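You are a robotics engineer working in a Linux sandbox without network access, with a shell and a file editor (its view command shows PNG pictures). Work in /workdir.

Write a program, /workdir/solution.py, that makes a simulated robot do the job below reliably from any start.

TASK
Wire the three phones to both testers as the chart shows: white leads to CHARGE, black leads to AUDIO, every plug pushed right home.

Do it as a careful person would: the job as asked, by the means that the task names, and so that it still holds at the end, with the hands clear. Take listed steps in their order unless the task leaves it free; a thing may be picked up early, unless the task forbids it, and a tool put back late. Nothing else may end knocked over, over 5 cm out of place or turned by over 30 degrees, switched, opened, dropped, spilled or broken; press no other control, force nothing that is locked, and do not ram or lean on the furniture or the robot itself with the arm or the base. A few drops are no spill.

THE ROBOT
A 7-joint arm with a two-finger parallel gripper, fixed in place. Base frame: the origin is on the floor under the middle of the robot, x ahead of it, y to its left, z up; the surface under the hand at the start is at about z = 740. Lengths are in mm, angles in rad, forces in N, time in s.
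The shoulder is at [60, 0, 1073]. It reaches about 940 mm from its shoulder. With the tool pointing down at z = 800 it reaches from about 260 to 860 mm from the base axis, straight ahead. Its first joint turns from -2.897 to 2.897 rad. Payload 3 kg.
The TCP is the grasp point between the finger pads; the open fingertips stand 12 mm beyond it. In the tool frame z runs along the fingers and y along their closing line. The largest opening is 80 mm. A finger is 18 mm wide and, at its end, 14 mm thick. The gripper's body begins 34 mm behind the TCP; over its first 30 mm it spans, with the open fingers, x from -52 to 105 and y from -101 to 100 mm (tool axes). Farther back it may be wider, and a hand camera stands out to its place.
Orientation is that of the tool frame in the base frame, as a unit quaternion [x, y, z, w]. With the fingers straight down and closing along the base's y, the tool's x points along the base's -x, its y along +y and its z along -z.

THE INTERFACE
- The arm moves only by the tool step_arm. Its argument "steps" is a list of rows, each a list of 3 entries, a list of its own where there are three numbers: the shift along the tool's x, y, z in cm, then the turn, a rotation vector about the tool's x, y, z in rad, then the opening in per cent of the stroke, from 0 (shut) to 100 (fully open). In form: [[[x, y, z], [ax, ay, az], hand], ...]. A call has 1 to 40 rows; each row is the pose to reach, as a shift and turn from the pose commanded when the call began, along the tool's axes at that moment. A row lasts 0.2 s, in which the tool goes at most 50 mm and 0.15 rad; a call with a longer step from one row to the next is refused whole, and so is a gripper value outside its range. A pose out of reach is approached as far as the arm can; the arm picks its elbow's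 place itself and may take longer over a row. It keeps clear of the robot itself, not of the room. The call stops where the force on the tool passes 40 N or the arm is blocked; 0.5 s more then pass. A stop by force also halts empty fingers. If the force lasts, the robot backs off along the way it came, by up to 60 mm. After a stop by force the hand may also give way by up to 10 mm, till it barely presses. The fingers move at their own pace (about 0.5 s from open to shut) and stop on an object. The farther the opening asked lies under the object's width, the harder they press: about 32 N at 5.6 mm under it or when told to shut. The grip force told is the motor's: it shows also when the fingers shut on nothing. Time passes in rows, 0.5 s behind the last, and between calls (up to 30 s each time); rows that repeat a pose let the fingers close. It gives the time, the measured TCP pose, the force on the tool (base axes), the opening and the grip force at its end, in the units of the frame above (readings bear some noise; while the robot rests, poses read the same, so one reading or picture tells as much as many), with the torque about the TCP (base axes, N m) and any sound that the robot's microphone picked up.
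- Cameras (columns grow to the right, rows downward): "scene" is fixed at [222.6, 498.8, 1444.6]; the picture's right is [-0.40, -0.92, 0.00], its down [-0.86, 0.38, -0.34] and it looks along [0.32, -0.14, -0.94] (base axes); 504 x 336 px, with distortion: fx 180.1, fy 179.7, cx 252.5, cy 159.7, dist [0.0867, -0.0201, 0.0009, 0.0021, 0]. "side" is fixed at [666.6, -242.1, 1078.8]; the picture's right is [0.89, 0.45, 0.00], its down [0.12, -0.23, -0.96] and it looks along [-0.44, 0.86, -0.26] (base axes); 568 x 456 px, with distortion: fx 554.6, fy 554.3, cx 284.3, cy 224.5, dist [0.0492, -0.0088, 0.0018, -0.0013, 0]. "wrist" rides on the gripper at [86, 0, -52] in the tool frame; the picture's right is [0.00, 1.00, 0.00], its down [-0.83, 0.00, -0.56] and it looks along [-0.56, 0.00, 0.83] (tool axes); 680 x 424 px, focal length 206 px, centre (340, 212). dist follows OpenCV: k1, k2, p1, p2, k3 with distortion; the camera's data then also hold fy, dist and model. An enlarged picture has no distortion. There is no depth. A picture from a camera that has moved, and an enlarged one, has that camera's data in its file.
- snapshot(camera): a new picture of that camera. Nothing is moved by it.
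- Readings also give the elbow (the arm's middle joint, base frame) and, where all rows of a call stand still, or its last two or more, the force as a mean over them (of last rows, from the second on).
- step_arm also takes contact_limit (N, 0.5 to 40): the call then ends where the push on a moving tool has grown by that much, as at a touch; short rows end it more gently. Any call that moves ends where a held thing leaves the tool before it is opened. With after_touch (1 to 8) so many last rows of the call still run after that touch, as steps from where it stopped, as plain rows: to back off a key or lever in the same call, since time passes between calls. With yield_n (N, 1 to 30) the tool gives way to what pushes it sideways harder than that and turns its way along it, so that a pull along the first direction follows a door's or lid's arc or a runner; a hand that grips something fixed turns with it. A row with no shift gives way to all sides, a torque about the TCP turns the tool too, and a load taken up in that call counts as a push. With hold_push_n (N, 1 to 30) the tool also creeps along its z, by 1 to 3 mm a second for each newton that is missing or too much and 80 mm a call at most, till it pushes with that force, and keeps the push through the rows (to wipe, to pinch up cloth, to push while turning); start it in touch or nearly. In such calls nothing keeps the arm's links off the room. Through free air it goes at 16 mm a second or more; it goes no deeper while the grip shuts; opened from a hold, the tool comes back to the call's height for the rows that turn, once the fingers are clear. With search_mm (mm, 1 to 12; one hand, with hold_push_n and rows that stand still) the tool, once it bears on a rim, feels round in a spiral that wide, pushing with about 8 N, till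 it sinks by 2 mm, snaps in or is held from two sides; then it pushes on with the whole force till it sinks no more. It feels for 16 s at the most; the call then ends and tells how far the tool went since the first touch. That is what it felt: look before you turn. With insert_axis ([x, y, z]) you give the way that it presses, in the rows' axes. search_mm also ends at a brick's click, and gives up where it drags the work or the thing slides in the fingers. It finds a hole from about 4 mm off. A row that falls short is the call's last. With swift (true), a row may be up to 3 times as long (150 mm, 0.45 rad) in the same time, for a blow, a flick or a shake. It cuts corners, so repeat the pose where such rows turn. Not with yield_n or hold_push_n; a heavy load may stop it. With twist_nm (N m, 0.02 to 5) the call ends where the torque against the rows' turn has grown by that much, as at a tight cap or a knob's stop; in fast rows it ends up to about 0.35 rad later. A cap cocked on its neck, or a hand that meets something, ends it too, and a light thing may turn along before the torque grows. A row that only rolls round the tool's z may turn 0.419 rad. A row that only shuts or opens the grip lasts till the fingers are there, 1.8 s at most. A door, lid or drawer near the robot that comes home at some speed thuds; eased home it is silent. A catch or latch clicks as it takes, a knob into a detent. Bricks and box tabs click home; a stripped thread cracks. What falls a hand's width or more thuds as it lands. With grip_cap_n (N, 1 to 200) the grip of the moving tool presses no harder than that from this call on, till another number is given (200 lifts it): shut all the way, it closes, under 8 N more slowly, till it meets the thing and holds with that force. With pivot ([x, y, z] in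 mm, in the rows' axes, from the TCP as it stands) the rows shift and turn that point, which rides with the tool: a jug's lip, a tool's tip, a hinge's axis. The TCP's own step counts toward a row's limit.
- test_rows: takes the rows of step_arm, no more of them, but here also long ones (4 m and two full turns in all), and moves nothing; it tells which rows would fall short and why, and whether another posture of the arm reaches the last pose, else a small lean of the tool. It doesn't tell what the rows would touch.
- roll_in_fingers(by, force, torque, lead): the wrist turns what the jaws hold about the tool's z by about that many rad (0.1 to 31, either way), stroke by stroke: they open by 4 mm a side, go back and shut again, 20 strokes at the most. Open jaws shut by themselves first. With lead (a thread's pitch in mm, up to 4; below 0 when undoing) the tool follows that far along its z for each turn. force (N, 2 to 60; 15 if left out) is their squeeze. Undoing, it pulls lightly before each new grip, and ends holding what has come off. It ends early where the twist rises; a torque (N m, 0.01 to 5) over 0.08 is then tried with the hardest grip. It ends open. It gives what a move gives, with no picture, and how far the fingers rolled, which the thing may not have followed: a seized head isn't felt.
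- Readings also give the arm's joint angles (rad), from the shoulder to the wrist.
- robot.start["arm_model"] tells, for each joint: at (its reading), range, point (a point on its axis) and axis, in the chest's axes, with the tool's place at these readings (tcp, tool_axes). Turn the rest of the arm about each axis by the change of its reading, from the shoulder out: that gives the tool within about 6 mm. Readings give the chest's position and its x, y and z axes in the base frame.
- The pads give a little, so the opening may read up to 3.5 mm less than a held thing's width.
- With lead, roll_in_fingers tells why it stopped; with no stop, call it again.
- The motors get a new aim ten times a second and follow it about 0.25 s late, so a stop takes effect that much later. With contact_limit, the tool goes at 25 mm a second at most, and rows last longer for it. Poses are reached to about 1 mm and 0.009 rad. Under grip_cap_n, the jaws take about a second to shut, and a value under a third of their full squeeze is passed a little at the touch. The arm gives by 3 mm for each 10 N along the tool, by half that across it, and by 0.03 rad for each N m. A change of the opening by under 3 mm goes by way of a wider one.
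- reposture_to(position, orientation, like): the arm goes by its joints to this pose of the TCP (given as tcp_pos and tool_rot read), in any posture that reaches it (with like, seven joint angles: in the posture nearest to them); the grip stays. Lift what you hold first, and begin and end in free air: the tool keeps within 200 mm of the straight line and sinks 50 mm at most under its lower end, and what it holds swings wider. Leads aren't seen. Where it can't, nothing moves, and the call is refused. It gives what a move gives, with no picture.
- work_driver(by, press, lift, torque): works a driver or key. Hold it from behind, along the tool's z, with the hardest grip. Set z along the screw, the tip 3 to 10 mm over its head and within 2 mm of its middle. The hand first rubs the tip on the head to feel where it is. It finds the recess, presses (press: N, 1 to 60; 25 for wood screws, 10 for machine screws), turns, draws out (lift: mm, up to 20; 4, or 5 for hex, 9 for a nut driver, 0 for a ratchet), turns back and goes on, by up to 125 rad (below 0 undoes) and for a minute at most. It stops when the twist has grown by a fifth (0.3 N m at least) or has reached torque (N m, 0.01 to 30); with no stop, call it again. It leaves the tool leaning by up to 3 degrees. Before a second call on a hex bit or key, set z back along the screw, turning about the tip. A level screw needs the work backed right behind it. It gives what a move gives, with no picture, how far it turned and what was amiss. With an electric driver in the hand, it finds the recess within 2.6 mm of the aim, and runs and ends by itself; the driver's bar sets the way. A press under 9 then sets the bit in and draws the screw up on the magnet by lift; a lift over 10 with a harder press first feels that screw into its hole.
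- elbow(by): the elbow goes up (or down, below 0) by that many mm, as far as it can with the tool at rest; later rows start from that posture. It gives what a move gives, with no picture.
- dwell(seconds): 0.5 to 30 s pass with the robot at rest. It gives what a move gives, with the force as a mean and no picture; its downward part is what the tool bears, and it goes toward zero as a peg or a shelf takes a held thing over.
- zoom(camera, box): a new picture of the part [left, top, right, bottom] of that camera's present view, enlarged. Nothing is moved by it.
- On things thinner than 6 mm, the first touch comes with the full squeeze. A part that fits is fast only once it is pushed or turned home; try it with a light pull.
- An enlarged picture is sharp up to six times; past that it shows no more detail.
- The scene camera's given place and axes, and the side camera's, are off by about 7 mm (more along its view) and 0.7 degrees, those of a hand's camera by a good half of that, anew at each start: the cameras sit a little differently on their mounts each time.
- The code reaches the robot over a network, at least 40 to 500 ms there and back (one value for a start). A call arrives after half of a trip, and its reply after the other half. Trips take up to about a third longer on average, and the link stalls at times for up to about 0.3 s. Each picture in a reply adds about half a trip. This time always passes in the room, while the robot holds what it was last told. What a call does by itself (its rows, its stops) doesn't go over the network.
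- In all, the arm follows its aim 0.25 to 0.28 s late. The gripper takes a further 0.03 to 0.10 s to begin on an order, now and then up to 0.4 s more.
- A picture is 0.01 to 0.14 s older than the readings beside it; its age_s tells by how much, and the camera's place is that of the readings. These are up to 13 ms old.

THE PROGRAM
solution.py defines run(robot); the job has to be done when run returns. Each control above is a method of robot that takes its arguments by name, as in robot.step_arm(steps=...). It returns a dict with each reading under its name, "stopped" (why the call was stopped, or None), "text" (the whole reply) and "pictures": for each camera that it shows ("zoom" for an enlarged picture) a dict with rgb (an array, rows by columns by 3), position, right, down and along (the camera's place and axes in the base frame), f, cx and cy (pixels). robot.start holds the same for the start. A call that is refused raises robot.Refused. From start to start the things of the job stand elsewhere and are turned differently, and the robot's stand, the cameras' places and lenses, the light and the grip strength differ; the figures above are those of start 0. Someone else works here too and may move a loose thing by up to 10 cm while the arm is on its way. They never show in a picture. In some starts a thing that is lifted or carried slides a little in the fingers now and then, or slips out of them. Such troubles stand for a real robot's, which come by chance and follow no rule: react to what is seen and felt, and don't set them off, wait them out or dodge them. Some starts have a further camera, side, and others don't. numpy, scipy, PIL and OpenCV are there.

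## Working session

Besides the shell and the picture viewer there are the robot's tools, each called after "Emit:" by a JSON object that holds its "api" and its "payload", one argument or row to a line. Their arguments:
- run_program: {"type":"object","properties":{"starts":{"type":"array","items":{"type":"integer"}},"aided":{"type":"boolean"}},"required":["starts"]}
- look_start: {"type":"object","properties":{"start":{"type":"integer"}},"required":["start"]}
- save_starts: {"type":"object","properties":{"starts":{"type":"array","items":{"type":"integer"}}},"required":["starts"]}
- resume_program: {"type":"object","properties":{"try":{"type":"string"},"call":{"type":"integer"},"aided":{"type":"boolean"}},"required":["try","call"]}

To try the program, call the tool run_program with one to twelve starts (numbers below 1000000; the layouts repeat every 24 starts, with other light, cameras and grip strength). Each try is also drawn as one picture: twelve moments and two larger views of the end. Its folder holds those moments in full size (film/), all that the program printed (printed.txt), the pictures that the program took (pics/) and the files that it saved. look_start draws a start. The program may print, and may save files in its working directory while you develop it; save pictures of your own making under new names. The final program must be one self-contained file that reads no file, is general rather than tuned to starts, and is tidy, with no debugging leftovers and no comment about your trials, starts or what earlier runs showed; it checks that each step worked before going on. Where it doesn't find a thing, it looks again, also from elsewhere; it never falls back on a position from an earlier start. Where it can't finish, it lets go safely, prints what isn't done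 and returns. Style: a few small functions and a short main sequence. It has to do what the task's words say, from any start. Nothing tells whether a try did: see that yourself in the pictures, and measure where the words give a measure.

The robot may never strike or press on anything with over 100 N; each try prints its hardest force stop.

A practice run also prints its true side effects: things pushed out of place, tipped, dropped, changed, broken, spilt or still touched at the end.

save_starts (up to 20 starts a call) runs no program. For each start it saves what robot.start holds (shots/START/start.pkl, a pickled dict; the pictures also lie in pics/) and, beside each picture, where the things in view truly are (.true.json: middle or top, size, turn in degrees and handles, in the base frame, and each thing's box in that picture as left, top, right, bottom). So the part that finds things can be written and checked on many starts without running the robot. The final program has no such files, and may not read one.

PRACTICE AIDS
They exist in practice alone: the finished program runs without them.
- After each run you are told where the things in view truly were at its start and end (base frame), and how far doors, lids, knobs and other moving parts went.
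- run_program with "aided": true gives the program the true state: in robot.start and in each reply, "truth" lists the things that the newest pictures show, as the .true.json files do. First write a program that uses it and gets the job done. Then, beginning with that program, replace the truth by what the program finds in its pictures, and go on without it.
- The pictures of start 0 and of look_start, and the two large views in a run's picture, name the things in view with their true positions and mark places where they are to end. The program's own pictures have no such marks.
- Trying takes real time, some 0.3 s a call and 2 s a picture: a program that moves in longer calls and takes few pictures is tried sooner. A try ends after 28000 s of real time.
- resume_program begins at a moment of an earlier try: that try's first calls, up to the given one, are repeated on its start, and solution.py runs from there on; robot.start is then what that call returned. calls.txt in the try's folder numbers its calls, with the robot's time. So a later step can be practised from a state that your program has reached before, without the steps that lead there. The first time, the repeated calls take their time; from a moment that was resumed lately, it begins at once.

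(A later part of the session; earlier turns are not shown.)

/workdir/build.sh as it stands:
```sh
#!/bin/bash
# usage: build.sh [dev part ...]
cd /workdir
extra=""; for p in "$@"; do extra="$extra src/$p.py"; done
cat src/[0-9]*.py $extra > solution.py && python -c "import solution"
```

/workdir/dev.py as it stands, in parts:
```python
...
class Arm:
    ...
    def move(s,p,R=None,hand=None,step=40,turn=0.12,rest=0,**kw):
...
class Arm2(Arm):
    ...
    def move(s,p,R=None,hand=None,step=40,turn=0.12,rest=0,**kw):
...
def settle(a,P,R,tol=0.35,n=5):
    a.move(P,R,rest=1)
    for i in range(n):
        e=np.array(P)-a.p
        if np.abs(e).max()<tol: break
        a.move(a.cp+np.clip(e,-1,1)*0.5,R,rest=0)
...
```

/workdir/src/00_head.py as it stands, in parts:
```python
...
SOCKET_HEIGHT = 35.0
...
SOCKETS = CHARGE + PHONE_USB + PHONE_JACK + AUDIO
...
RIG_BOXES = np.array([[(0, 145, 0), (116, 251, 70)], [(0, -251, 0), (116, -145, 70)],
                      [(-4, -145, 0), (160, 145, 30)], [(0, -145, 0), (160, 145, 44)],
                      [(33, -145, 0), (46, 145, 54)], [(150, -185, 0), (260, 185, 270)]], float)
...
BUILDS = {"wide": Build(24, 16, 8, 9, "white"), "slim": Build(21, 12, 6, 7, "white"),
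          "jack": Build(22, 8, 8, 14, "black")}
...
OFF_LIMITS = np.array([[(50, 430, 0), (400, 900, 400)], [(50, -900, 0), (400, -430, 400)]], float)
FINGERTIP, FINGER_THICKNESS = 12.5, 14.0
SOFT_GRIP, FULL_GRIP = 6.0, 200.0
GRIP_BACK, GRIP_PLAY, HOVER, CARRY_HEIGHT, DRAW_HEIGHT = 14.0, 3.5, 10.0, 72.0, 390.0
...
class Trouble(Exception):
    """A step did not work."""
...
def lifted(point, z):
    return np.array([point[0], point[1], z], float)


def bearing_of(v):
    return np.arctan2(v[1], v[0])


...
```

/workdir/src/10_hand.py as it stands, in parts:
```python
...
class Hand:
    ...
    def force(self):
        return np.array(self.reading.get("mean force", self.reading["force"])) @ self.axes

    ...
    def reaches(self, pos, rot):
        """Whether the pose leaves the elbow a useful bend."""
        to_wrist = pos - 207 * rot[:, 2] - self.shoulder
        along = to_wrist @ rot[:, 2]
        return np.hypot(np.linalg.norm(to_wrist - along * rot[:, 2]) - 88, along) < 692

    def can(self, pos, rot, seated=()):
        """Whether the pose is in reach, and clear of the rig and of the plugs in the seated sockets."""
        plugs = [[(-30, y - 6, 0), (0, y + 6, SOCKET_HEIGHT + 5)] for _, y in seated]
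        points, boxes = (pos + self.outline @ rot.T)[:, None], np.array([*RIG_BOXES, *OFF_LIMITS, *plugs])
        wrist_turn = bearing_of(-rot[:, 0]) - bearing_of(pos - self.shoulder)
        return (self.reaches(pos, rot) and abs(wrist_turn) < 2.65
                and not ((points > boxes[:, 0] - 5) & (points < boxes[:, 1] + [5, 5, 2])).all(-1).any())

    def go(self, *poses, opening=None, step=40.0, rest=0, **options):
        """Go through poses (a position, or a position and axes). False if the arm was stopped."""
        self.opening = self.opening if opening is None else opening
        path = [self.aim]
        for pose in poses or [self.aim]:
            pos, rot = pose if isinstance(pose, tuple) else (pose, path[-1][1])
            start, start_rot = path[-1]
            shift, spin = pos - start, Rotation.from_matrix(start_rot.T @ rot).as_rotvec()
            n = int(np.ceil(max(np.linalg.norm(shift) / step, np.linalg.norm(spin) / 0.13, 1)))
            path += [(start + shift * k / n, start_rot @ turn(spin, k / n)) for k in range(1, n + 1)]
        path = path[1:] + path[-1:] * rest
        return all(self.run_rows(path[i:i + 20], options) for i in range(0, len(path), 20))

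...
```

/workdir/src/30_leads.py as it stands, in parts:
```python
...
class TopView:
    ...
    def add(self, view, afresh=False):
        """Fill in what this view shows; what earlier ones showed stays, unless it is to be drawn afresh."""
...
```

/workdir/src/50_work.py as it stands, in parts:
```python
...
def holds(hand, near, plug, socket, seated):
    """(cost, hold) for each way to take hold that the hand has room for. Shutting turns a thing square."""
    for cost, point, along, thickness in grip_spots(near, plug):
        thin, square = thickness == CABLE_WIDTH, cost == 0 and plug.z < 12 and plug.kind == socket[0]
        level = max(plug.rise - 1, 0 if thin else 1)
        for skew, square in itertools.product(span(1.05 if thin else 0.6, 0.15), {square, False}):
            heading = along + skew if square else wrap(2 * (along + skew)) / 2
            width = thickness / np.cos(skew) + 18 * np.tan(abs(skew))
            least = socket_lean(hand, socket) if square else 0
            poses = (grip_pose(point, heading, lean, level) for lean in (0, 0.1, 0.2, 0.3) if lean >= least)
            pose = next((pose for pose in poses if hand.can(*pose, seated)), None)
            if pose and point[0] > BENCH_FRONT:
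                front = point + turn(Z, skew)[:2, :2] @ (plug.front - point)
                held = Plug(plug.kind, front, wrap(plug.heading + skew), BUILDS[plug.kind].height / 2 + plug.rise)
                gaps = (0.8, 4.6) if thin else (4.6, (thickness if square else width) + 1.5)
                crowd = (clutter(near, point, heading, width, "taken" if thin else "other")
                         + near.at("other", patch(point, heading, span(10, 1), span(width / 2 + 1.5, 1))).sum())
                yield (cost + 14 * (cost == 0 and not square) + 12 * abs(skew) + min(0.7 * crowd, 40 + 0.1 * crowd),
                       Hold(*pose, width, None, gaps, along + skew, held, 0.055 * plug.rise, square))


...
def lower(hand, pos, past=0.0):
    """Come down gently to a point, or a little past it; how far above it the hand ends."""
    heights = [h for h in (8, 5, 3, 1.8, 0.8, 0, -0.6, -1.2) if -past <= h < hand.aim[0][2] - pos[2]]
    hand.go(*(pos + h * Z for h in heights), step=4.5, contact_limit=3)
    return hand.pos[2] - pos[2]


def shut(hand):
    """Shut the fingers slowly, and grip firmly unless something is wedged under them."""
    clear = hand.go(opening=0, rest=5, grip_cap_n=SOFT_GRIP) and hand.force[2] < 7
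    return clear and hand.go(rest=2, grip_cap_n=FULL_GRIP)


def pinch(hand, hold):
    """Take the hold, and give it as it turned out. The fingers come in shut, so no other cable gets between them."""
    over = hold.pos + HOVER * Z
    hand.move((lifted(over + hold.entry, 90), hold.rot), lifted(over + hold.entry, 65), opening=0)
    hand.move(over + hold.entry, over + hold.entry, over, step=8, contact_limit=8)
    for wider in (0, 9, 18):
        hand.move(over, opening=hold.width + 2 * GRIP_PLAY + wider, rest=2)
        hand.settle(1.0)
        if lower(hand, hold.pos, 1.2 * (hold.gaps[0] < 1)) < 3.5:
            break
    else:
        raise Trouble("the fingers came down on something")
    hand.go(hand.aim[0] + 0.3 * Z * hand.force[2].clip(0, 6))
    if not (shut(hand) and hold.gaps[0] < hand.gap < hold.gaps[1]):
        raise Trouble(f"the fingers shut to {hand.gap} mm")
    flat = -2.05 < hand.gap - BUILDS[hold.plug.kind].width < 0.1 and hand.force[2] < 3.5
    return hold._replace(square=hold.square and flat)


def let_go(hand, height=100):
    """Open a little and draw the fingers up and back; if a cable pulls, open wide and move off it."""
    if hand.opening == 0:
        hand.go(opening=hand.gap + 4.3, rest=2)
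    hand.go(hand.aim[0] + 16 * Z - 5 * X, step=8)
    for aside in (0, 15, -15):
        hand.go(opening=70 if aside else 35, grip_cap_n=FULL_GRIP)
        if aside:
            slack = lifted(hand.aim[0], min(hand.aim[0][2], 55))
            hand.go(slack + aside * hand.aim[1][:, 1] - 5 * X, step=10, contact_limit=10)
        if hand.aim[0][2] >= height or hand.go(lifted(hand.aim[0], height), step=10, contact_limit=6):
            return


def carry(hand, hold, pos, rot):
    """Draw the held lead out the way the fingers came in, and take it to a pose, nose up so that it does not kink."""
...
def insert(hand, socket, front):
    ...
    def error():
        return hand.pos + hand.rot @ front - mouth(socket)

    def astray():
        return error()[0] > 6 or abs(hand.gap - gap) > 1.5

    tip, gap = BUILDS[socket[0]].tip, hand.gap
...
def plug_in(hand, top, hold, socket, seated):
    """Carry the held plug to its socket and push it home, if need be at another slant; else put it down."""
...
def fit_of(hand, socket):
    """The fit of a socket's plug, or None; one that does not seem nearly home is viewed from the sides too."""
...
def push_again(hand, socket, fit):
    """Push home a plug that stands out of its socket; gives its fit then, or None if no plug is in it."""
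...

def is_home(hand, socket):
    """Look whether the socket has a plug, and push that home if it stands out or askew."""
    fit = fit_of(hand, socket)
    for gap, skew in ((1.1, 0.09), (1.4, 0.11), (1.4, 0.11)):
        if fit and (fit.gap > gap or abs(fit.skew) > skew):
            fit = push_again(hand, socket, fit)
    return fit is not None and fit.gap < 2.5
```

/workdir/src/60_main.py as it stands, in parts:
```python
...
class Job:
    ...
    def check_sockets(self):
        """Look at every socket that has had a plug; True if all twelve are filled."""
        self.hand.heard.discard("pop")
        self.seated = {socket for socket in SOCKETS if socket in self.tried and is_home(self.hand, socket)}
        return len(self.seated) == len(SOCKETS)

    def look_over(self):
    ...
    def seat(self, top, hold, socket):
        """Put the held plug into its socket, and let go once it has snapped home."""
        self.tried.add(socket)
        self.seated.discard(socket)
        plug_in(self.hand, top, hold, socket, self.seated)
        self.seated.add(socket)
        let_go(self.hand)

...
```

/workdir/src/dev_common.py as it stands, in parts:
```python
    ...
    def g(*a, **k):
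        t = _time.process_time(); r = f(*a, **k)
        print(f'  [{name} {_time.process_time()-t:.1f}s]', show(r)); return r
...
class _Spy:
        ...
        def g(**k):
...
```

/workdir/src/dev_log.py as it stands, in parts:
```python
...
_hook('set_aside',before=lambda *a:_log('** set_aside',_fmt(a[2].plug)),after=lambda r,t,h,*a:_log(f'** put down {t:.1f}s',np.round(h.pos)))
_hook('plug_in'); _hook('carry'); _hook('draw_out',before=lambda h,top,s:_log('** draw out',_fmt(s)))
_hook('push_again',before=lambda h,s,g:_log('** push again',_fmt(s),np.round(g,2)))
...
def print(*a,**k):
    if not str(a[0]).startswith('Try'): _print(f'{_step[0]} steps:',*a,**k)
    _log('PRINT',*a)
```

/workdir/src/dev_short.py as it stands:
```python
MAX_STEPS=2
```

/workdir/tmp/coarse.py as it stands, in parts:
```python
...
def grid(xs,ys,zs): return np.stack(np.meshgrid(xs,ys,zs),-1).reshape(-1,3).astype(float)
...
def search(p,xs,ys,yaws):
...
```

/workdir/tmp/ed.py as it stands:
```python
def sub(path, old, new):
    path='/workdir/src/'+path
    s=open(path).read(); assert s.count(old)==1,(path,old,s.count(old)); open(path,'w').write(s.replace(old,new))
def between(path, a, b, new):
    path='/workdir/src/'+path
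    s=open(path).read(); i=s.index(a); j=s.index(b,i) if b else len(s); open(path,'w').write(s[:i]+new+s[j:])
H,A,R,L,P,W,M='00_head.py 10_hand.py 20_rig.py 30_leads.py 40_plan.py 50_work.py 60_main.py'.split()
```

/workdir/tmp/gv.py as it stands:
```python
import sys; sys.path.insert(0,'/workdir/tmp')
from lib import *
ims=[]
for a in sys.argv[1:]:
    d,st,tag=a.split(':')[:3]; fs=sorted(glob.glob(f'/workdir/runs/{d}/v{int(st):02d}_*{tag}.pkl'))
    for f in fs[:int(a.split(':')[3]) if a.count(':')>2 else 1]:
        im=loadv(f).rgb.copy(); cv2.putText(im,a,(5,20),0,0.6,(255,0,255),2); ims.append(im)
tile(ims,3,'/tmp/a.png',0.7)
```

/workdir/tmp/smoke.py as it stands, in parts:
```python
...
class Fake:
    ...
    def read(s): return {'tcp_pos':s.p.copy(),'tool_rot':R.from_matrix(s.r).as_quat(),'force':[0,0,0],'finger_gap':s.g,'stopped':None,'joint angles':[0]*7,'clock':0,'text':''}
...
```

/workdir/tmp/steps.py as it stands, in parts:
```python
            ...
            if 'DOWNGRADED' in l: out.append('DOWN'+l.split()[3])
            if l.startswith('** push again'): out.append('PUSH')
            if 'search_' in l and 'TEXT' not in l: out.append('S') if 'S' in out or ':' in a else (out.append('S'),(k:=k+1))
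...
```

View /tmp/a.png

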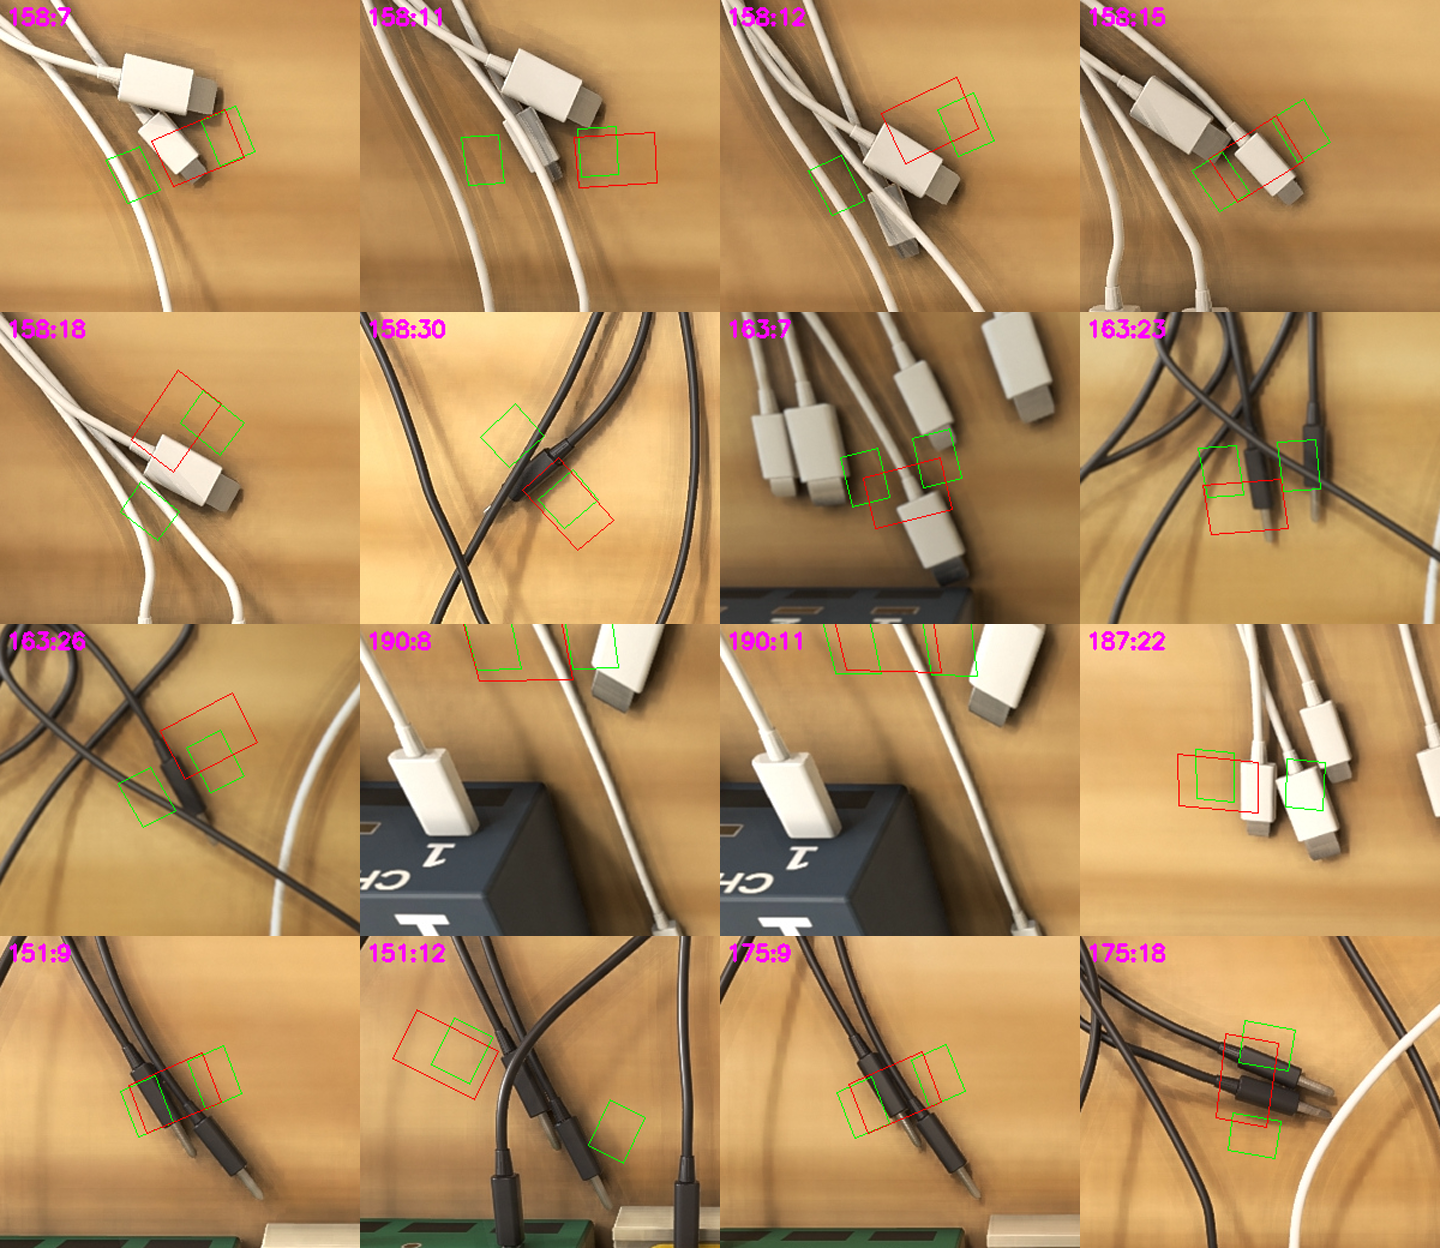

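```bash
cd /workdir/tmp; python - <<'EOF'
import re,glob,collections
C=collections.Counter(); gaps=[]
for f in sorted(glob.glob('/workdir/runs/02[1-4]_start*/log.txt')):
    for b in open(f).read().split('===== step ')[1:]:
        h=re.search(r'\*\* hold \S+ (\w+) \[(.*?)\]',b)
        if not h: continue
        seg=b[h.start():]; e=re.search(r'\*\* gripped gap (\S+)|!! pinch: (.{16})',seg)
        if not e: continue
        n=seg[:e.start()].count('contact=3'); C[n,'ok' if e[1] else e[2]]+=1
        if h[1]=='cable' and e[1]:
            x=re.search(r'\*\* exact \S+ (\w)\S+ \[(.*?)\]',b); import numpy as np
            d=np.linalg.norm(np.array(x[2].split(),float)-np.array(h[2].split(),float)[:2])
            gaps.append((float(e[1]),round(d),f.split('/')[3][9:]+':'+b.split()[0],'POP' if ' pop' in seg else 'caught' if 'caught' in seg else ''))
for k in sorted(C): print(k,C[k])
print('far',[g[0] for g in sorted(gaps) if g[1]>44 and g[0]<2.7 and not g[3]])
print('far',[g for g in sorted(gaps) if g[1]>44 and (g[0]>=2.7 or g[3])])
print('near',[g[0] if not g[3] else g for g in sorted(gaps) if g[1]<=44])
EOF
awk '/===== step 8 /{p=1} /===== step 9 /{p=0} p' ../runs/024_start187/log.txt | cut -c1-130 | head; python gv.py 024_start187:8:survey:7 024_start187:9:hover:2
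```

```text
(1, 'ok') 727
(1, 'the fingers shut') 50
(2, 'ok') 11
(2, 'the fingers shut') 4
(3, 'ok') 3
(3, 'the fingers came') 30
(3, 'the fingers shut') 4
far [1.1, 1.2, 1.3, 1.3, 1.3, 1.3, 1.4, 1.4, 1.4, 1.6, 1.6, 1.7, 1.7, 1.7, 1.7, 1.8, 1.8, 1.8, 1.8, 1.9, 1.9, 2.0, 2.0, 2.0, 2.0, 2.0, 2.0, 2.0, 2.0, 2.0, 2.1, 2.1, 2.1, 2.1, 2.1, 2.1, 2.2, 2.2, 2.2, 2.2, 2.2, 2.3, 2.3, 2.3, 2.4, 2.4, 2.4, 2.4, 2.4, 2.4, 2.5, 2.5, 2.6, 2.6, 2.6, 2.6, 2.6, 2.6, 2.6]
far [(1.8, 101, '130:6', 'caught'), (1.9, 56, '124:14', 'POP'), (2.1, 75, '163:24', 'caught'), (2.1, 99, '106:8', 'caught'), (2.3, 64, '36:20', 'caught'), (2.4, 59, '36:14', 'POP'), (2.7, 103, '139:5', 'POP'), (3.0, 112, '43:4', 'POP'), (3.3, 111, '163:6', 'POP'), (3.3, 111, '187:4', 'POP'), (3.3, 120, '103:9', 'caught'), (3.4, 55, '31:9', ''), (3.4, 67, '175:13', ''), (3.5, 111, '115:5', 'caught'), (3.5, 117, '139:6', ''), (3.9, 55, '103:12', ''), (4.2, 75, '151:13', '')]
near [1.5, 1.6, 1.7, 2.0, 2.2, 2.2, 2.4, 2.8, 3.0, 3.1, 3.1, 3.1, 3.2, 3.3, 3.4, 3.4, 3.4, 3.4, 3.5, 4.0]
===== step 8 call 218 seated [s3] y 0
219 t432 step_a n9  pos [-130.5   -0.1  230.7] h-0 F [ 0.  -0.9 -0.2] gap 0.0 J [0.2 0.1 0.8 2.2 0.  1.1 0.2]  
225 t440 step_a n9  pos [-103.8  269.1  246.1] h-0 F [0.3 0.7 0. ] gap 0.0 J [ 0.7  0.3  0.8  2.  -0.5  0.8  1. ]  
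227 t446 step_a n16  pos [-104.9 -270.   245.8] h-0 F [ 0.2 -0.5 -0.3] gap 0.0 J [ 0.1 -0.1  0.3  2.4  0.2  0.6 -0.5]  
** survey 5.8s w(-73,272,19|88) w(110,-261,2|61) w(62,260,-174|57) w(-65,175,37|50) w(-188,54,-119|43) s(-102,208,19|100) s(-9,-1,
** leads 4.3s w(-73,272,19|88)~s(-102,208,19|100) w(-65,175,37|50)~[s3] j(-109,-63,9|93)~j(-101,-37,11|91) j(-82,-130,-9|90)~j(-90
** move w(-65,175,37|50) -> [w230]
229 t456 step_a n15  pos [-30.6 197.6 131.4] h0 F [-0.1  0.6  0.1] gap 0.0 J [ 0.8  0.7  0.6  1.6 -0.2  1.1  0.6]  
231 t458 step_a n5  pos [-31.4  97.5 130.1] h0 F [ 0.1 -0.7 -0.3] gap 0.0 J [ 0.6  0.6  0.5  1.8 -0.2  1.1  0.5]  
** exact 0.9s s(-66,173,45|26) [-66.2 172.8] z 3.4 p 0  TRUE slim front [-72.5 153.7] z4.0 h-104 tilt88
```

View /tmp/a.png

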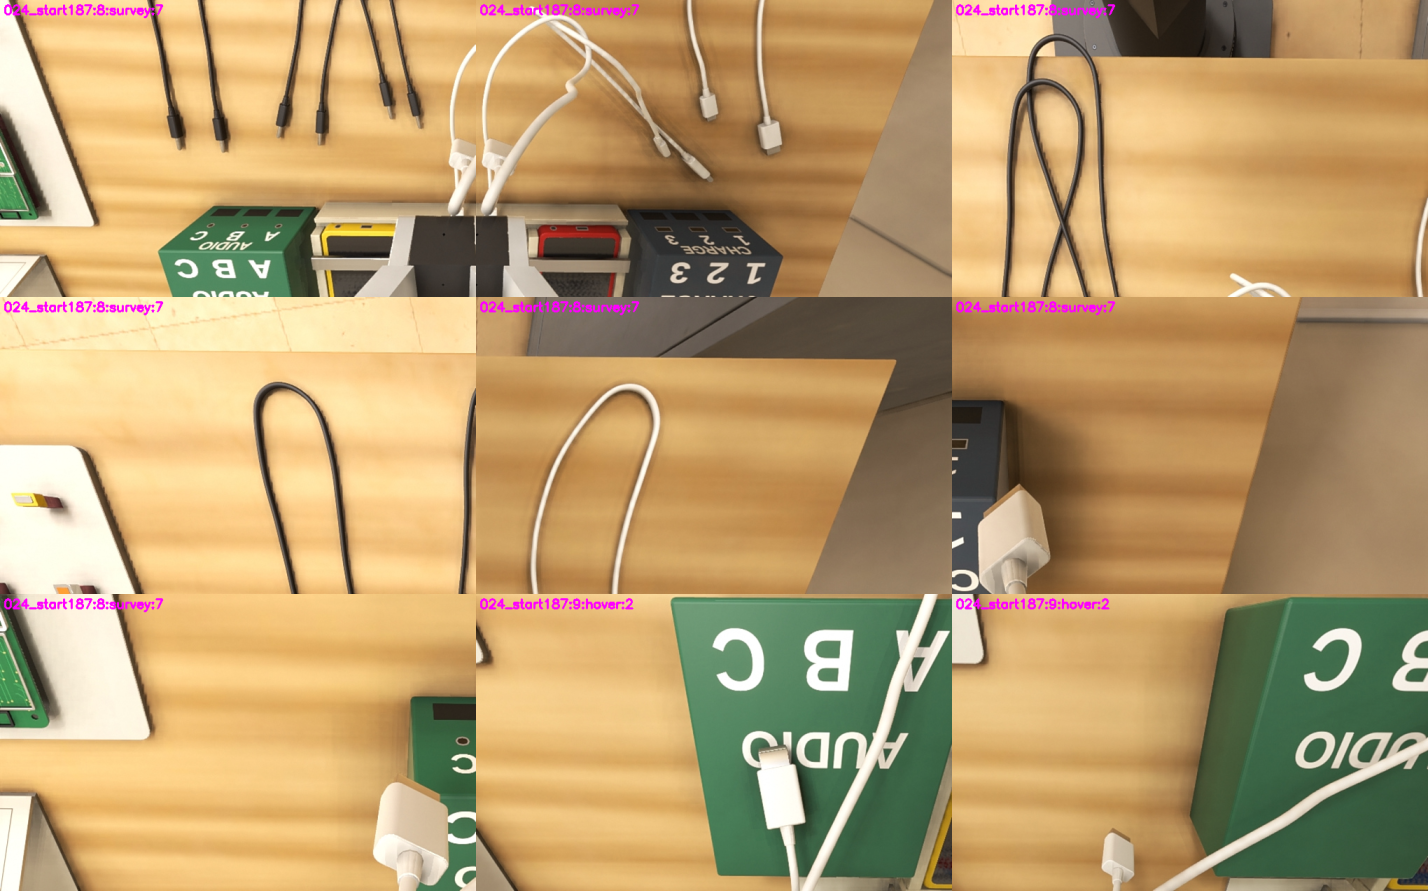

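```bash
cd /workdir/runs; for s in 148 151 154 156 158 163 165 166 175 180 190; do echo -n "$s: "; awk '/===== step/{o=""} /\*\* seat/{o=o" "$3$4"/"$5} /push again/{o=o" PUSH"} END{print o}' 024_start$s/log.txt | sed 's/sk//g' | cut -c1-260; done; awk '/push again/{p=1} p' 024_start156/log.txt | sed 's/J \[.*\]//' | cut -c1-150 | head -24; grep -h "TEXT" 024_start154/log.txt | cut -c1-60 | sort | uniq -c
```

```text
148:  [w230]0.20/2 [w198]0.30/1 [w166]0.10/1 [s89]-0.50/0 [s3]0.00/0 [s-83]0.00/1 [j62]-0.30/0 [j-24]-0.40/0 [j-110]-0.50/0 [j-166]-0.20/0 [j-198]-0.10/2 [j-230]-0.10/0
151:  [w230]-0.10/0 [w198]0.50/3 [w166]0.20/0 [s89]-0.20/-1 [s3]-0.10/1 [s-83]0.00/0 [j62]-0.40/0 [j-24]0.10/0 [j-110]-0.30/-1 [j-166]1.40/0 PUSH [j-166]0.10/2 [j-198]-0.30/0 [j-230]0.20/0
154:  [w230]0.10/0 [w198]0.40/0 [w166]0.20/-1 [s89]-0.30/1 [s3]0.00/0 [s-83]0.20/-1 [j62]-0.20/0 [j-24]0.10/0 [j-110]0.20/0 [j-166]0.20/0 [j-198]0.00/-2 [j-230]0.30/1
156:  [w230]1.00/3 [w198]0.40/0 [w166]0.90/5 [s89]-0.10/3 [s3]0.10/-1 [s-83]1.60/-8 PUSH [s-83]0.80/0 [j62]-0.20/5 [j-24]-0.10/0 [j-110]0.50/0 [j-166]-0.20/0 [j-198]-0.20/0 [j-230]0.00/-2
158:  [w230]0.20/2 [w198]0.40/0 [w166]0.70/2 [s89]0.00/0 [s3]0.00/0 [s-83]0.00/0 [j62]-0.30/0 [j-24]-0.30/0 [j-110]-0.20/1 [j-166]0.20/0 [j-198]0.10/0 [j-230]-0.20/0
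163:  [w230]0.30/1 [w198]0.10/-1 [w166]0.80/2 [s89]0.10/0 [s3]-0.30/0 [s-83]-0.20/0 [j62]-0.30/0 [j-24]-0.60/2 [j-110]-0.20/2 [j-166]-0.20/1 [j-198]-0.30/2 [j-230]-0.40/1
165:  [w230]0.20/2 [w198]0.60/0 [w166]0.00/0 [s89]0.00/-1 [s3]-0.30/0 [s-83]0.10/0 [j62]-0.30/0 [j-24]-0.70/2 [j-110]-0.70/0 [j-166]-0.70/0 [j-198]-0.10/0 [j-230]0.20/1
166:  [w230]0.50/-3 [w198]1.10/2 PUSH [w198]-0.20/0 [w166]0.60/5 [s89]-0.70/-1 [s3]-0.60/0 [s-83]-0.30/0 [j62]-0.70/-1 [j-24]-0.90/-2 [j-110]-0.80/2 [j-166]-0.50/2 [j-198]-0.20/0 [j-230]-0.20/2
175:  [w230]-0.50/0 [w198]-0.40/0 [w166]-0.80/0 [s89]-0.80/1 [s3]-0.40/0 [s-83]-0.10/1 [j62]-1.20/0 [j-24]5.10/0 [j-24]4.30/0 [j-24]5.50/0 PUSH [j-24]-0.60/0 [j-110]-0.10/0 [j-166]-0.30/2 [j-198]0.50/0 [j-230]-0.30/2 [w230]-0.40/0 [w198]-0.50/0 [w166]-0.40/0 [s89]-
180:  [w230]0.50/0 [w198]0.50/0 [w166]0.20/0 [s89]0.30/0 [s3]1.40/-3 PUSH [s3]0.30/2 [s-83]0.40/0 [j62]0.40/2 [j-24]0.00/0 [j-110]0.10/0 [j-166]0.20/-1 [j-198]0.30/-1 [j-230]0.20/-2
190:  [w230]0.00/0 [w198]-0.20/1 [w166]0.30/1 [s89]-0.50/0 [s3]-0.50/0 [s-83]0.70/-3 [j62]-0.80/-1 [j-24]-0.90/0 [j-110]-0.30/0 [j-166]-0.20/1 [j-198]0.70/0 [j-230]-0.50/1
** push again [s-83] [ 1.6  -0.14]
448 t784 step_a n7  pos [-33.  -78.2  55.5] h0 F [ 0.2 -0.1 -0.4] gap 14.0   
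449 t785 step_a n3  pos [-34.  -77.9  55.1] h0 F [ 0.1  0.1 -0.1] gap 14.0   
450 t787 step_a n6 contact=3 pos [-35.2 -78.6  42.5] h0 F [0.2 0.4 0.2] gap 14.0   
451 t790 step_a n6 grip_ca=6.0 pos [-35.3 -78.3  42.1] h-0 F [-0.5 -0.7  0.1] gap 4.1   
452 t791 step_a n3 grip_ca=200.0 pos [-34.9 -78.6  42.2] h-0 F [-1.3 -0.9  0.1] gap 3.9   
453 t792 step_a n4 contact=12 pos [-35.  -83.4  42.4] h-0 F [-1.1  0.8 -0.7] gap 3.5   
454 t795 step_a n8 contact=18.9 pos [-32.2 -83.7  40.2] h-0 F [-2.5  0.4  2.2] gap 3.7  touch 
455 t796 step_a n1  pos [-32.2 -83.7  40.2] h-0 F [ 0.5 -0.1  2. ] gap 3.7   
456 t797 step_a n3  pos [-32.1 -83.6  39. ] h-0 F [0.  0.1 0.3] gap 7.7   
457 t798 step_a n3  pos [-36.8 -83.4  55. ] h-0 F [ 3.   0.2 -1. ] gap 7.7   
458 t800 step_a n1 grip_ca=200.0 pos [-36.9 -83.3  54.9] h-0 F [ 0.5 -0.1 -0.2] gap 34.6   
459 t802 step_a n5 contact=6 pos [-37.  -84.   95.9] h-0 F [ 0.5 -0.5 -0.4] gap 34.6   
460 t804 step_a n5  pos [ 34.5 -83.4 190.4] h-0 F [0.2 0.2 0.4] gap 0.0   
** seat [s-83] 0.80 sk0  TRUE slim front [ -0.8 -83.5] z36.0 h-3 tilt86
462 t806 step_a n6  pos [ 33.   60.2 189.1] h-0 F [0.3 0.8 0.1] gap 0.0   
** seat [j62] -0.20 sk5 
464 t808 step_a n5  pos [ 35.6 -25.1 191.1] h-0 F [-0.1 -0.6 -0.2] gap 0.0   
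** seat [j-24] -0.10 sk0  TRUE black front [  0.5 -23.5] z35.0 h-0 tilt90
466 t811 step_a n5  pos [  35.4 -110.7  191.5] h-0 F [ 0.1 -0.3 -0.2] gap 0.0   
** seat [j-110] 0.50 sk0  TRUE black front [  -0.2 -110.4] z35.0 h1 tilt90
468 t813 step_a n4  pos [  34.5 -167.1  190.4] h-0 F [ 0.1 -0.2 -0.1] gap 0.0   
** seat [j-166] -0.20 sk0  TRUE black front [  -0.2 -165.7] z35.0 h-0 tilt91
470 t814 step_a n3  pos [  33.6 -198.4  191.3] h-0 F [-0.4 -0.6 -0.3] gap 0.0   
      1    TEXT heard: snap
      3    TEXT heard: snap | stopped in row 10: the force on the to
      1    TEXT heard: snap | stopped in row 12: the force on the to
      2    TEXT heard: snap | stopped in row 13: the force on the to
      1    TEXT heard: snap | stopped in row 14: the force on the to
      3    TEXT heard: snap | stopped in row 9: the force on the too
      1    TEXT mean force: [-5.05, -5.24, 0.92] | the tool went sin
```

```bash
cd /workdir/tmp; python - <<'EOF'
from ed import *
between(W,'def shut(hand):','def let_go','''def shut(hand):
    """Shut the fingers softly, and then grip firmly unless something is wedged under them."""
    clear = hand.go(opening=0, rest=5, grip_cap_n=SOFT_GRIP) and hand.force[2] < 7
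    return clear and hand.go(opening=max(hand.gap - 1.5, 3.2), grip_cap_n=FULL_GRIP) and hand.go(opening=0, rest=2)


def sweep(hand):
    """Press lightly on what lies under a finger, and slide it away by opening the hand."""
    pos, rot = hand.aim
    wide = min(hand.gap + 32, 80)
    ends = pos + grid([-9, 9], np.array([-1, 1]) * (wide / 2 + FINGER_THICKNESS + 4), [-20, 10]) @ rot.T
    if not hand.hits(ends):
        hand.go(rest=1, hold_push_n=3)
        hand.go(opening=wide, rest=2, hold_push_n=3)
        hand.aim = hand.pos, rot
        hand.go(pos + 5 * Z, rest=1)


def pinch(hand, hold):
    """Take the hold, and give it as it turned out. The fingers come in shut, so no other cable gets between them."""
    over = hold.pos + HOVER * Z
    hand.move((lifted(over + hold.entry, 90), hold.rot), lifted(over + hold.entry, 65), opening=0)
    hand.move(over + hold.entry, over + hold.entry, over, step=8, contact_limit=8)
    for attempt, wider in enumerate((0, 7, 1, 1)):
        if attempt >= 2:
            sweep(hand)
        hand.move(over, opening=hold.width + 2 * GRIP_PLAY + wider, rest=2)
        hand.settle(1.0)
        if lower(hand, hold.pos, 1.2 * (hold.gaps[0] < 1)) < 3.5:
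            break
    else:
        raise Trouble("the fingers came down on something")
    hand.go(hand.aim[0] + 0.3 * Z * hand.force[2].clip(0, 6))
    if not (shut(hand) and hold.gaps[0] < hand.gap < hold.gaps[1]):
        raise Trouble(f"the fingers shut to {hand.gap} mm")
    flat = -2.05 < hand.gap - BUILDS[hold.plug.kind].width < 0.1 and hand.force[2] < 3.5
    return hold._replace(square=hold.square and flat)


''')
between(A,'    def can(self','    def go(self','''    @staticmethod
    def hits(points, seated=()):
        """Whether any of the points is at the rig, at a plug in one of the seated sockets, or off limits."""
        plugs = [[(-30, y - 6, 0), (0, y + 6, SOCKET_HEIGHT + 5)] for _, y in seated]
        low, high = np.array([*RIG_BOXES, *OFF_LIMITS, *plugs]).swapaxes(0, 1)
        return ((points[:, None] > low - 5) & (points[:, None] < high + [5, 5, 2])).all(-1).any()

    def can(self, pos, rot, seated=()):
        """Whether the pose is in reach and the hand has room there."""
        wrist_turn = bearing_of(-rot[:, 0]) - bearing_of(pos - self.shoulder)
        return self.reaches(pos, rot) and abs(wrist_turn) < 2.65 and not self.hits(pos + self.outline @ rot.T, seated)

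''')
sub(W,'''                gaps = (0.8, 4.6) if thin else (4.6, (thickness if square else width) + 1.5)
''','''                on_boot = np.linalg.norm(point - plug.root) < 11
                gaps = (0.8, 4.6 if on_boot else 2.85) if thin else (4.6, (thickness if square else width) + 1.5)
''')
sub(W,'''        return error()[0] > 6 or abs(hand.gap - gap) > 1.5
''','''        return error()[0] > 6 or np.linalg.norm(error()[1:]) > 9 or abs(hand.gap - gap) > 1.5
''')
between(W,'def is_home',None,'''def filled(hand, sockets):
    """Those of the sockets that have a plug; one that is askew, or stands out more than the others, is pushed home."""
    fits = {socket: fit_of(hand, socket) for socket in SOCKETS if socket in sockets}
    usual = np.clip(np.median([0, 0] + [fit.gap for fit in fits.values() if fit]), -0.7, 0.4)
    for socket, (gap, skew) in itertools.product(fits, ((0.85, 0.09), (1.2, 0.11), (1.4, 0.11))):
        if fits[socket] and (fits[socket].gap > usual + gap or abs(fits[socket].skew) > skew):
            fits[socket] = push_again(hand, socket, fits[socket])
    return {socket for socket, fit in fits.items() if fit and fit.gap < 2.5}


''')
sub(M,'''        self.seated = {socket for socket in SOCKETS if socket in self.tried and is_home(self.hand, socket)}
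        return len(self.seated) == len(SOCKETS)
''','''        self.seated = filled(self.hand, self.tried)
        return len(self.seated) == len(SOCKETS) and "pop" not in self.hand.heard
''')
sub(M,'''        """Put the held plug into its socket, and let go once it has snapped home."""
        self.tried.add(socket)
        self.seated.discard(socket)
        plug_in(self.hand, top, hold, socket, self.seated)
        self.seated.add(socket)
''','''        """Put the held plug into its socket and let go; unless it snapped home, look what the socket has."""
        self.tried.add(socket)
        self.seated.discard(socket)
        try:
            plug_in(self.hand, top, hold, socket, self.seated)
        except Trouble:
            let_go(self.hand, 220)
            self.seated |= filled(self.hand, [socket])
            raise
        self.seated.add(socket)
''')
EOF
grep -n "sweep" ../src/*.py
```

```text
../src/40_plan.py:123:            sweep = np.linspace((-70, first[1]), (a.behind(230) + b.behind(230)) / 2, 30)
../src/40_plan.py:124:            cost = (covers(sweep, b) + (abs(a.front[1] - first[1]) + abs(b.front[1] - second[1])) / 400
../src/50_work.py:125:def sweep(hand):
../src/50_work.py:144:            sweep(hand)
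```

```bash
cd /workdir; sed -i 's/def sweep(hand)/def make_room(hand)/; s/            sweep(hand)/            make_room(hand)/' src/50_work.py; echo "MAX_STEPS=8" > src/dev_short.py; sed -i "s/^_hook('plug_in');/_hook('make_room',before=lambda h:_log('** make room')); _hook('plug_in');/" src/dev_log.py; sed -i "s/            if l.startswith('\*\* push again'): out.append('PUSH')/&\n            if l.startswith('** make room'): out.append('ROOM')/" tmp/steps.py; ./build.sh dev_common dev_log dev_short; timeout 500 python tmp/smoke.py 1 2 2>&1 | tail -8 | cut -c1-200
```

```text
               ~~~~~~~~~~~~~^^^^^^^^^^^^^^^^^^^^^^^^^
  File "/workdir/solution.py", line 212, in run_rows
    self.reading = self.robot.step_arm(steps=rows, **options)
                   ~~~~~~~~~~~~~~~~~~~^^^^^^^^^^^^^^^^^^^^^^^
  File "/workdir/solution.py", line 1358, in g
    _log(f"{_ncall[0]} t{r['clock']:.0f} {name[:6]} n{len(k.get('steps',[]))} {o or ''} pos {np.round(h.pos,1)} h{hd:.0f} F {np.round(h.force,1)} gap {h.gap} G{r['gripper_force']} J {np.round(r['joint
                                                                                                                                                                ~^^^^^^^^^^^^^^^^^
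KeyError: 'gripper_force'
```

Emit:
{"api": "run_program", "payload": {
  "starts": [187,163,158,154],
  "aided": true
}}

```text
start 187: the program ran to its end; ended at 546 s after 314 calls; force stops 0; side effects: none; picture: runs/026_start187/film.png
truly, at the start (base frame, mm): white usb lead middle [126.0, 503.0, 742.0]; wide white plug middle [159.0, 626.0, 744.0], turned -25.0 degrees; slim white plug middle [197.0, 609.0, 743.0], turned -25.0 degrees; white usb lead middle [192.0, 451.0, 743.0]; wide white plug middle [230.0, 567.0, 744.0], turned -33.0 degrees; slim white plug middle [267.0, 556.0, 743.0], turned -30.0 degrees; white usb lead middle [217.0, 399.0, 743.0]; wide white plug middle [312.0, 484.0, 744.0], turned -56.0 degrees; slim white plug middle [334.0, 449.0, 743.0], turned -58.0 degrees; black audio lead middle [287.0, 271.0, 743.0]; black plug middle [356.0, 387.0, 744.0], turned -33.0 degrees; black plug middle [368.0, 363.0, 744.0], turned -36.0 degrees; black audio lead middle [331.0, 258.0, 743.0]; black plug middle [432.0, 337.0, 744.0], turned -55.0 degrees; black plug middle [453.0, 307.0, 744.0], turned -64.0 degrees; black audio lead middle [425.0, 172.0, 742.0]
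truly, at the end (base frame, mm): white usb lead middle [124.0, 505.0, 742.0]; wide white plug middle [159.0, 626.0, 744.0], turned -24.0 degrees; slim white plug middle [181.0, 617.0, 743.0], turned -14.0 degrees; white usb lead middle [221.0, 494.0, 754.0]; wide white plug middle [281.0, 600.0, 775.0], turned -44.0 degrees; slim white plug middle [336.0, 547.0, 775.0], turned -45.0 degrees; white usb lead middle [252.0, 488.0, 758.0]; wide white plug middle [234.0, 646.0, 774.0], turned -49.0 degrees; slim white plug middle [397.0, 486.0, 775.0], turned -45.0 degrees; black audio lead middle [296.0, 279.0, 743.0]; black plug middle [356.0, 388.0, 744.0], turned -34.0 degrees; black plug middle [381.0, 380.0, 744.0], turned -30.0 degrees; black audio lead middle [397.0, 317.0, 756.0]; black plug middle [479.0, 408.0, 775.0], turned -45.0 degrees; black plug middle [518.0, 368.0, 775.0], turned -45.0 degrees; black audio lead middle [372.0, 361.0, 759.0]
8 steps: Not done: these sockets are still empty: [('wide', 198.0), ('slim', -83.0), ('jack', -24.0), ('jack', -230.0)]

start 163: the program ran to its end; ended at 461 s after 287 calls; force stops 0; side effects: none; picture: runs/026_start163/film.png
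truly, at the start (base frame, mm): white usb lead middle [126.0, 503.0, 742.0]; wide white plug middle [159.0, 626.0, 744.0], turned -24.0 degrees; slim white plug middle [197.0, 609.0, 743.0], turned -24.0 degrees; white usb lead middle [191.0, 451.0, 743.0]; wide white plug middle [230.0, 567.0, 744.0], turned -33.0 degrees; slim white plug middle [267.0, 556.0, 743.0], turned -30.0 degrees; white usb lead middle [217.0, 399.0, 743.0]; wide white plug middle [311.0, 484.0, 744.0], turned -56.0 degrees; slim white plug middle [333.0, 449.0, 743.0], turned -58.0 degrees; black audio lead middle [287.0, 271.0, 743.0]; black plug middle [356.0, 388.0, 744.0], turned -33.0 degrees; black plug middle [368.0, 363.0, 744.0], turned -36.0 degrees; black audio lead middle [331.0, 258.0, 743.0]; black plug middle [432.0, 337.0, 744.0], turned -55.0 degrees; black plug middle [453.0, 307.0, 744.0], turned -64.0 degrees; black audio lead middle [425.0, 173.0, 742.0]
truly, at the end (base frame, mm): white usb lead middle [125.0, 504.0, 742.0]; wide white plug middle [159.0, 626.0, 744.0], turned -24.0 degrees; slim white plug middle [197.0, 609.0, 743.0], turned -24.0 degrees; white usb lead middle [179.0, 488.0, 743.0]; wide white plug middle [228.0, 598.0, 744.0], turned -34.0 degrees; slim white plug middle [258.0, 581.0, 743.0], turned -58.0 degrees; white usb lead middle [238.0, 488.0, 757.0]; wide white plug middle [235.0, 646.0, 775.0], turned -45.0 degrees; slim white plug middle [396.0, 487.0, 775.0], turned -45.0 degrees; black audio lead middle [291.0, 276.0, 743.0]; black plug middle [356.0, 388.0, 744.0], turned -33.0 degrees; black plug middle [375.0, 373.0, 744.0], turned -34.0 degrees; black audio lead middle [397.0, 314.0, 756.0]; black plug middle [479.0, 408.0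, 775.0], turned -45.0 degrees; black plug middle [518.0, 369.0, 775.0], turned -45.0 degrees; black audio lead middle [425.0, 173.0, 742.0]
8 steps: Not done: these sockets are still empty: [('wide', 198.0), ('wide', 166.0), ('slim', 89.0), ('slim', -83.0), ('jack', 62.0), ('jack', -24.0), ('jack', -198.0), ('jack', -230.0)]

start 158: the program ran to its end; ended at 442 s after 308 calls; force stops 0; side effects: none; picture: runs/026_start158/film.png
truly, at the start (base frame, mm): white usb lead middle [56.0, 513.0, 743.0]; wide white plug middle [99.0, 635.0, 744.0], turned -28.0 degrees; slim white plug middle [132.0, 611.0, 743.0], turned -31.0 degrees; white usb lead middle [83.0, 508.0, 744.0]; wide white plug middle [178.0, 591.0, 744.0], turned -54.0 degrees; slim white plug middle [200.0, 556.0, 743.0], turned -58.0 degrees; white usb lead middle [188.0, 463.0, 742.0]; wide white plug middle [286.0, 543.0, 744.0], turned -60.0 degrees; slim white plug middle [307.0, 507.0, 743.0], turned -60.0 degrees; black audio lead middle [271.0, 368.0, 744.0]; black plug middle [341.0, 476.0, 744.0], turned -42.0 degrees; black plug middle [374.0, 450.0, 744.0], turned -45.0 degrees; black audio lead middle [276.0, 342.0, 743.0]; black plug middle [392.0, 394.0, 744.0], turned -77.0 degrees; black plug middle [407.0, 357.0, 744.0], turned -70.0 degrees; black audio lead middle [512.0, 307.0, 742.0]
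truly, at the end (base frame, mm): white usb lead middle [123.0, 474.0, 743.0]; wide white plug middle [160.0, 582.0, 745.0], turned 9.0 degrees; slim white plug middle [181.0, 585.0, 743.0], turned -20.0 degrees; white usb lead middle [244.0, 498.0, 758.0]; wide white plug middle [223.0, 658.0, 775.0], turned -43.0 degrees; slim white plug middle [422.0, 460.0, 775.0], turned -45.0 degrees; white usb lead middle [202.0, 515.0, 749.0]; wide white plug middle [200.0, 681.0, 775.0], turned -45.0 degrees; slim white plug middle [343.0, 522.0, 743.0], turned -46.0 degrees; black audio lead middle [374.0, 348.0, 756.0]; black plug middle [383.0, 505.0, 775.0], turned -45.0 degrees; black plug middle [528.0, 359.0, 775.0], turned -45.0 degrees; black audio lead middle [381.0, 328.0, 756.0]; black plug middle [444.0, 443.0, 775.0], turned -44.0 degrees; black plug middle [483.0, 404.0, 775.0], turned -45.0 degrees; black audio lead middle [512.0, 307.0, 742.0]
8 steps: Not done: these sockets are still empty: [('wide', 166.0), ('slim', 89.0), ('slim', 3.0), ('jack', 62.0), ('jack', -198.0)]

start 154: the program ran to its end; ended at 458 s after 290 calls; force stops 0; side effects: none; picture: runs/026_start154/film.png
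truly, at the start (base frame, mm): white usb lead middle [188.0, 434.0, 743.0]; wide white plug middle [257.0, 540.0, 744.0], turned -35.0 degrees; slim white plug middle [285.0, 515.0, 743.0], turned -40.0 degrees; white usb lead middle [227.0, 497.0, 742.0]; wide white plug middle [278.0, 614.0, 744.0], turned -33.0 degrees; slim white plug middle [313.0, 591.0, 743.0], turned -33.0 degrees; white usb lead middle [276.0, 447.0, 742.0]; wide white plug middle [346.0, 553.0, 744.0], turned -41.0 degrees; slim white plug middle [377.0, 525.0, 743.0], turned -43.0 degrees; black audio lead middle [317.0, 338.0, 742.0]; black plug middle [379.0, 452.0, 744.0], turned -38.0 degrees; black plug middle [413.0, 426.0, 744.0], turned -38.0 degrees; black audio lead middle [393.0, 265.0, 742.0]; black plug middle [475.0, 366.0, 744.0], turned -49.0 degrees; black plug middle [503.0, 334.0, 744.0], turned -49.0 degrees; black audio lead middle [483.0, 221.0, 742.0]
truly, at the end (base frame, mm): white usb lead middle [319.0, 491.0, 761.0]; wide white plug middle [294.0, 658.0, 775.0], turned -45.0 degrees; slim white plug middle [492.0, 461.0, 775.0], turned -45.0 degrees; white usb lead middle [290.0, 511.0, 757.0]; wide white plug middle [271.0, 682.0, 775.0], turned -45.0 degrees; slim white plug middle [432.0, 521.0, 775.0], turned -45.0 degrees; white usb lead middle [275.0, 447.0, 742.0]; wide white plug middle [346.0, 552.0, 744.0], turned -46.0 degrees; slim white plug middle [377.0, 525.0, 743.0], turned -43.0 degrees; black audio lead middle [444.0, 348.0, 757.0]; black plug middle [453.0, 504.0, 775.0], turned -44.0 degrees; black plug middle [599.0, 359.0, 775.0], turned -45.0 degrees; black audio lead middle [440.0, 340.0, 755.0]; black plug middle [514.0, 444.0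, 775.0], turned -44.0 degrees; black plug middle [553.0, 404.0, 775.0], turned -45.0 degrees; black audio lead middle [483.0, 221.0, 742.0]
8 steps: Not done: these sockets are still empty: [('wide', 166.0), ('slim', 89.0), ('jack', 62.0), ('jack', -198.0)]
```

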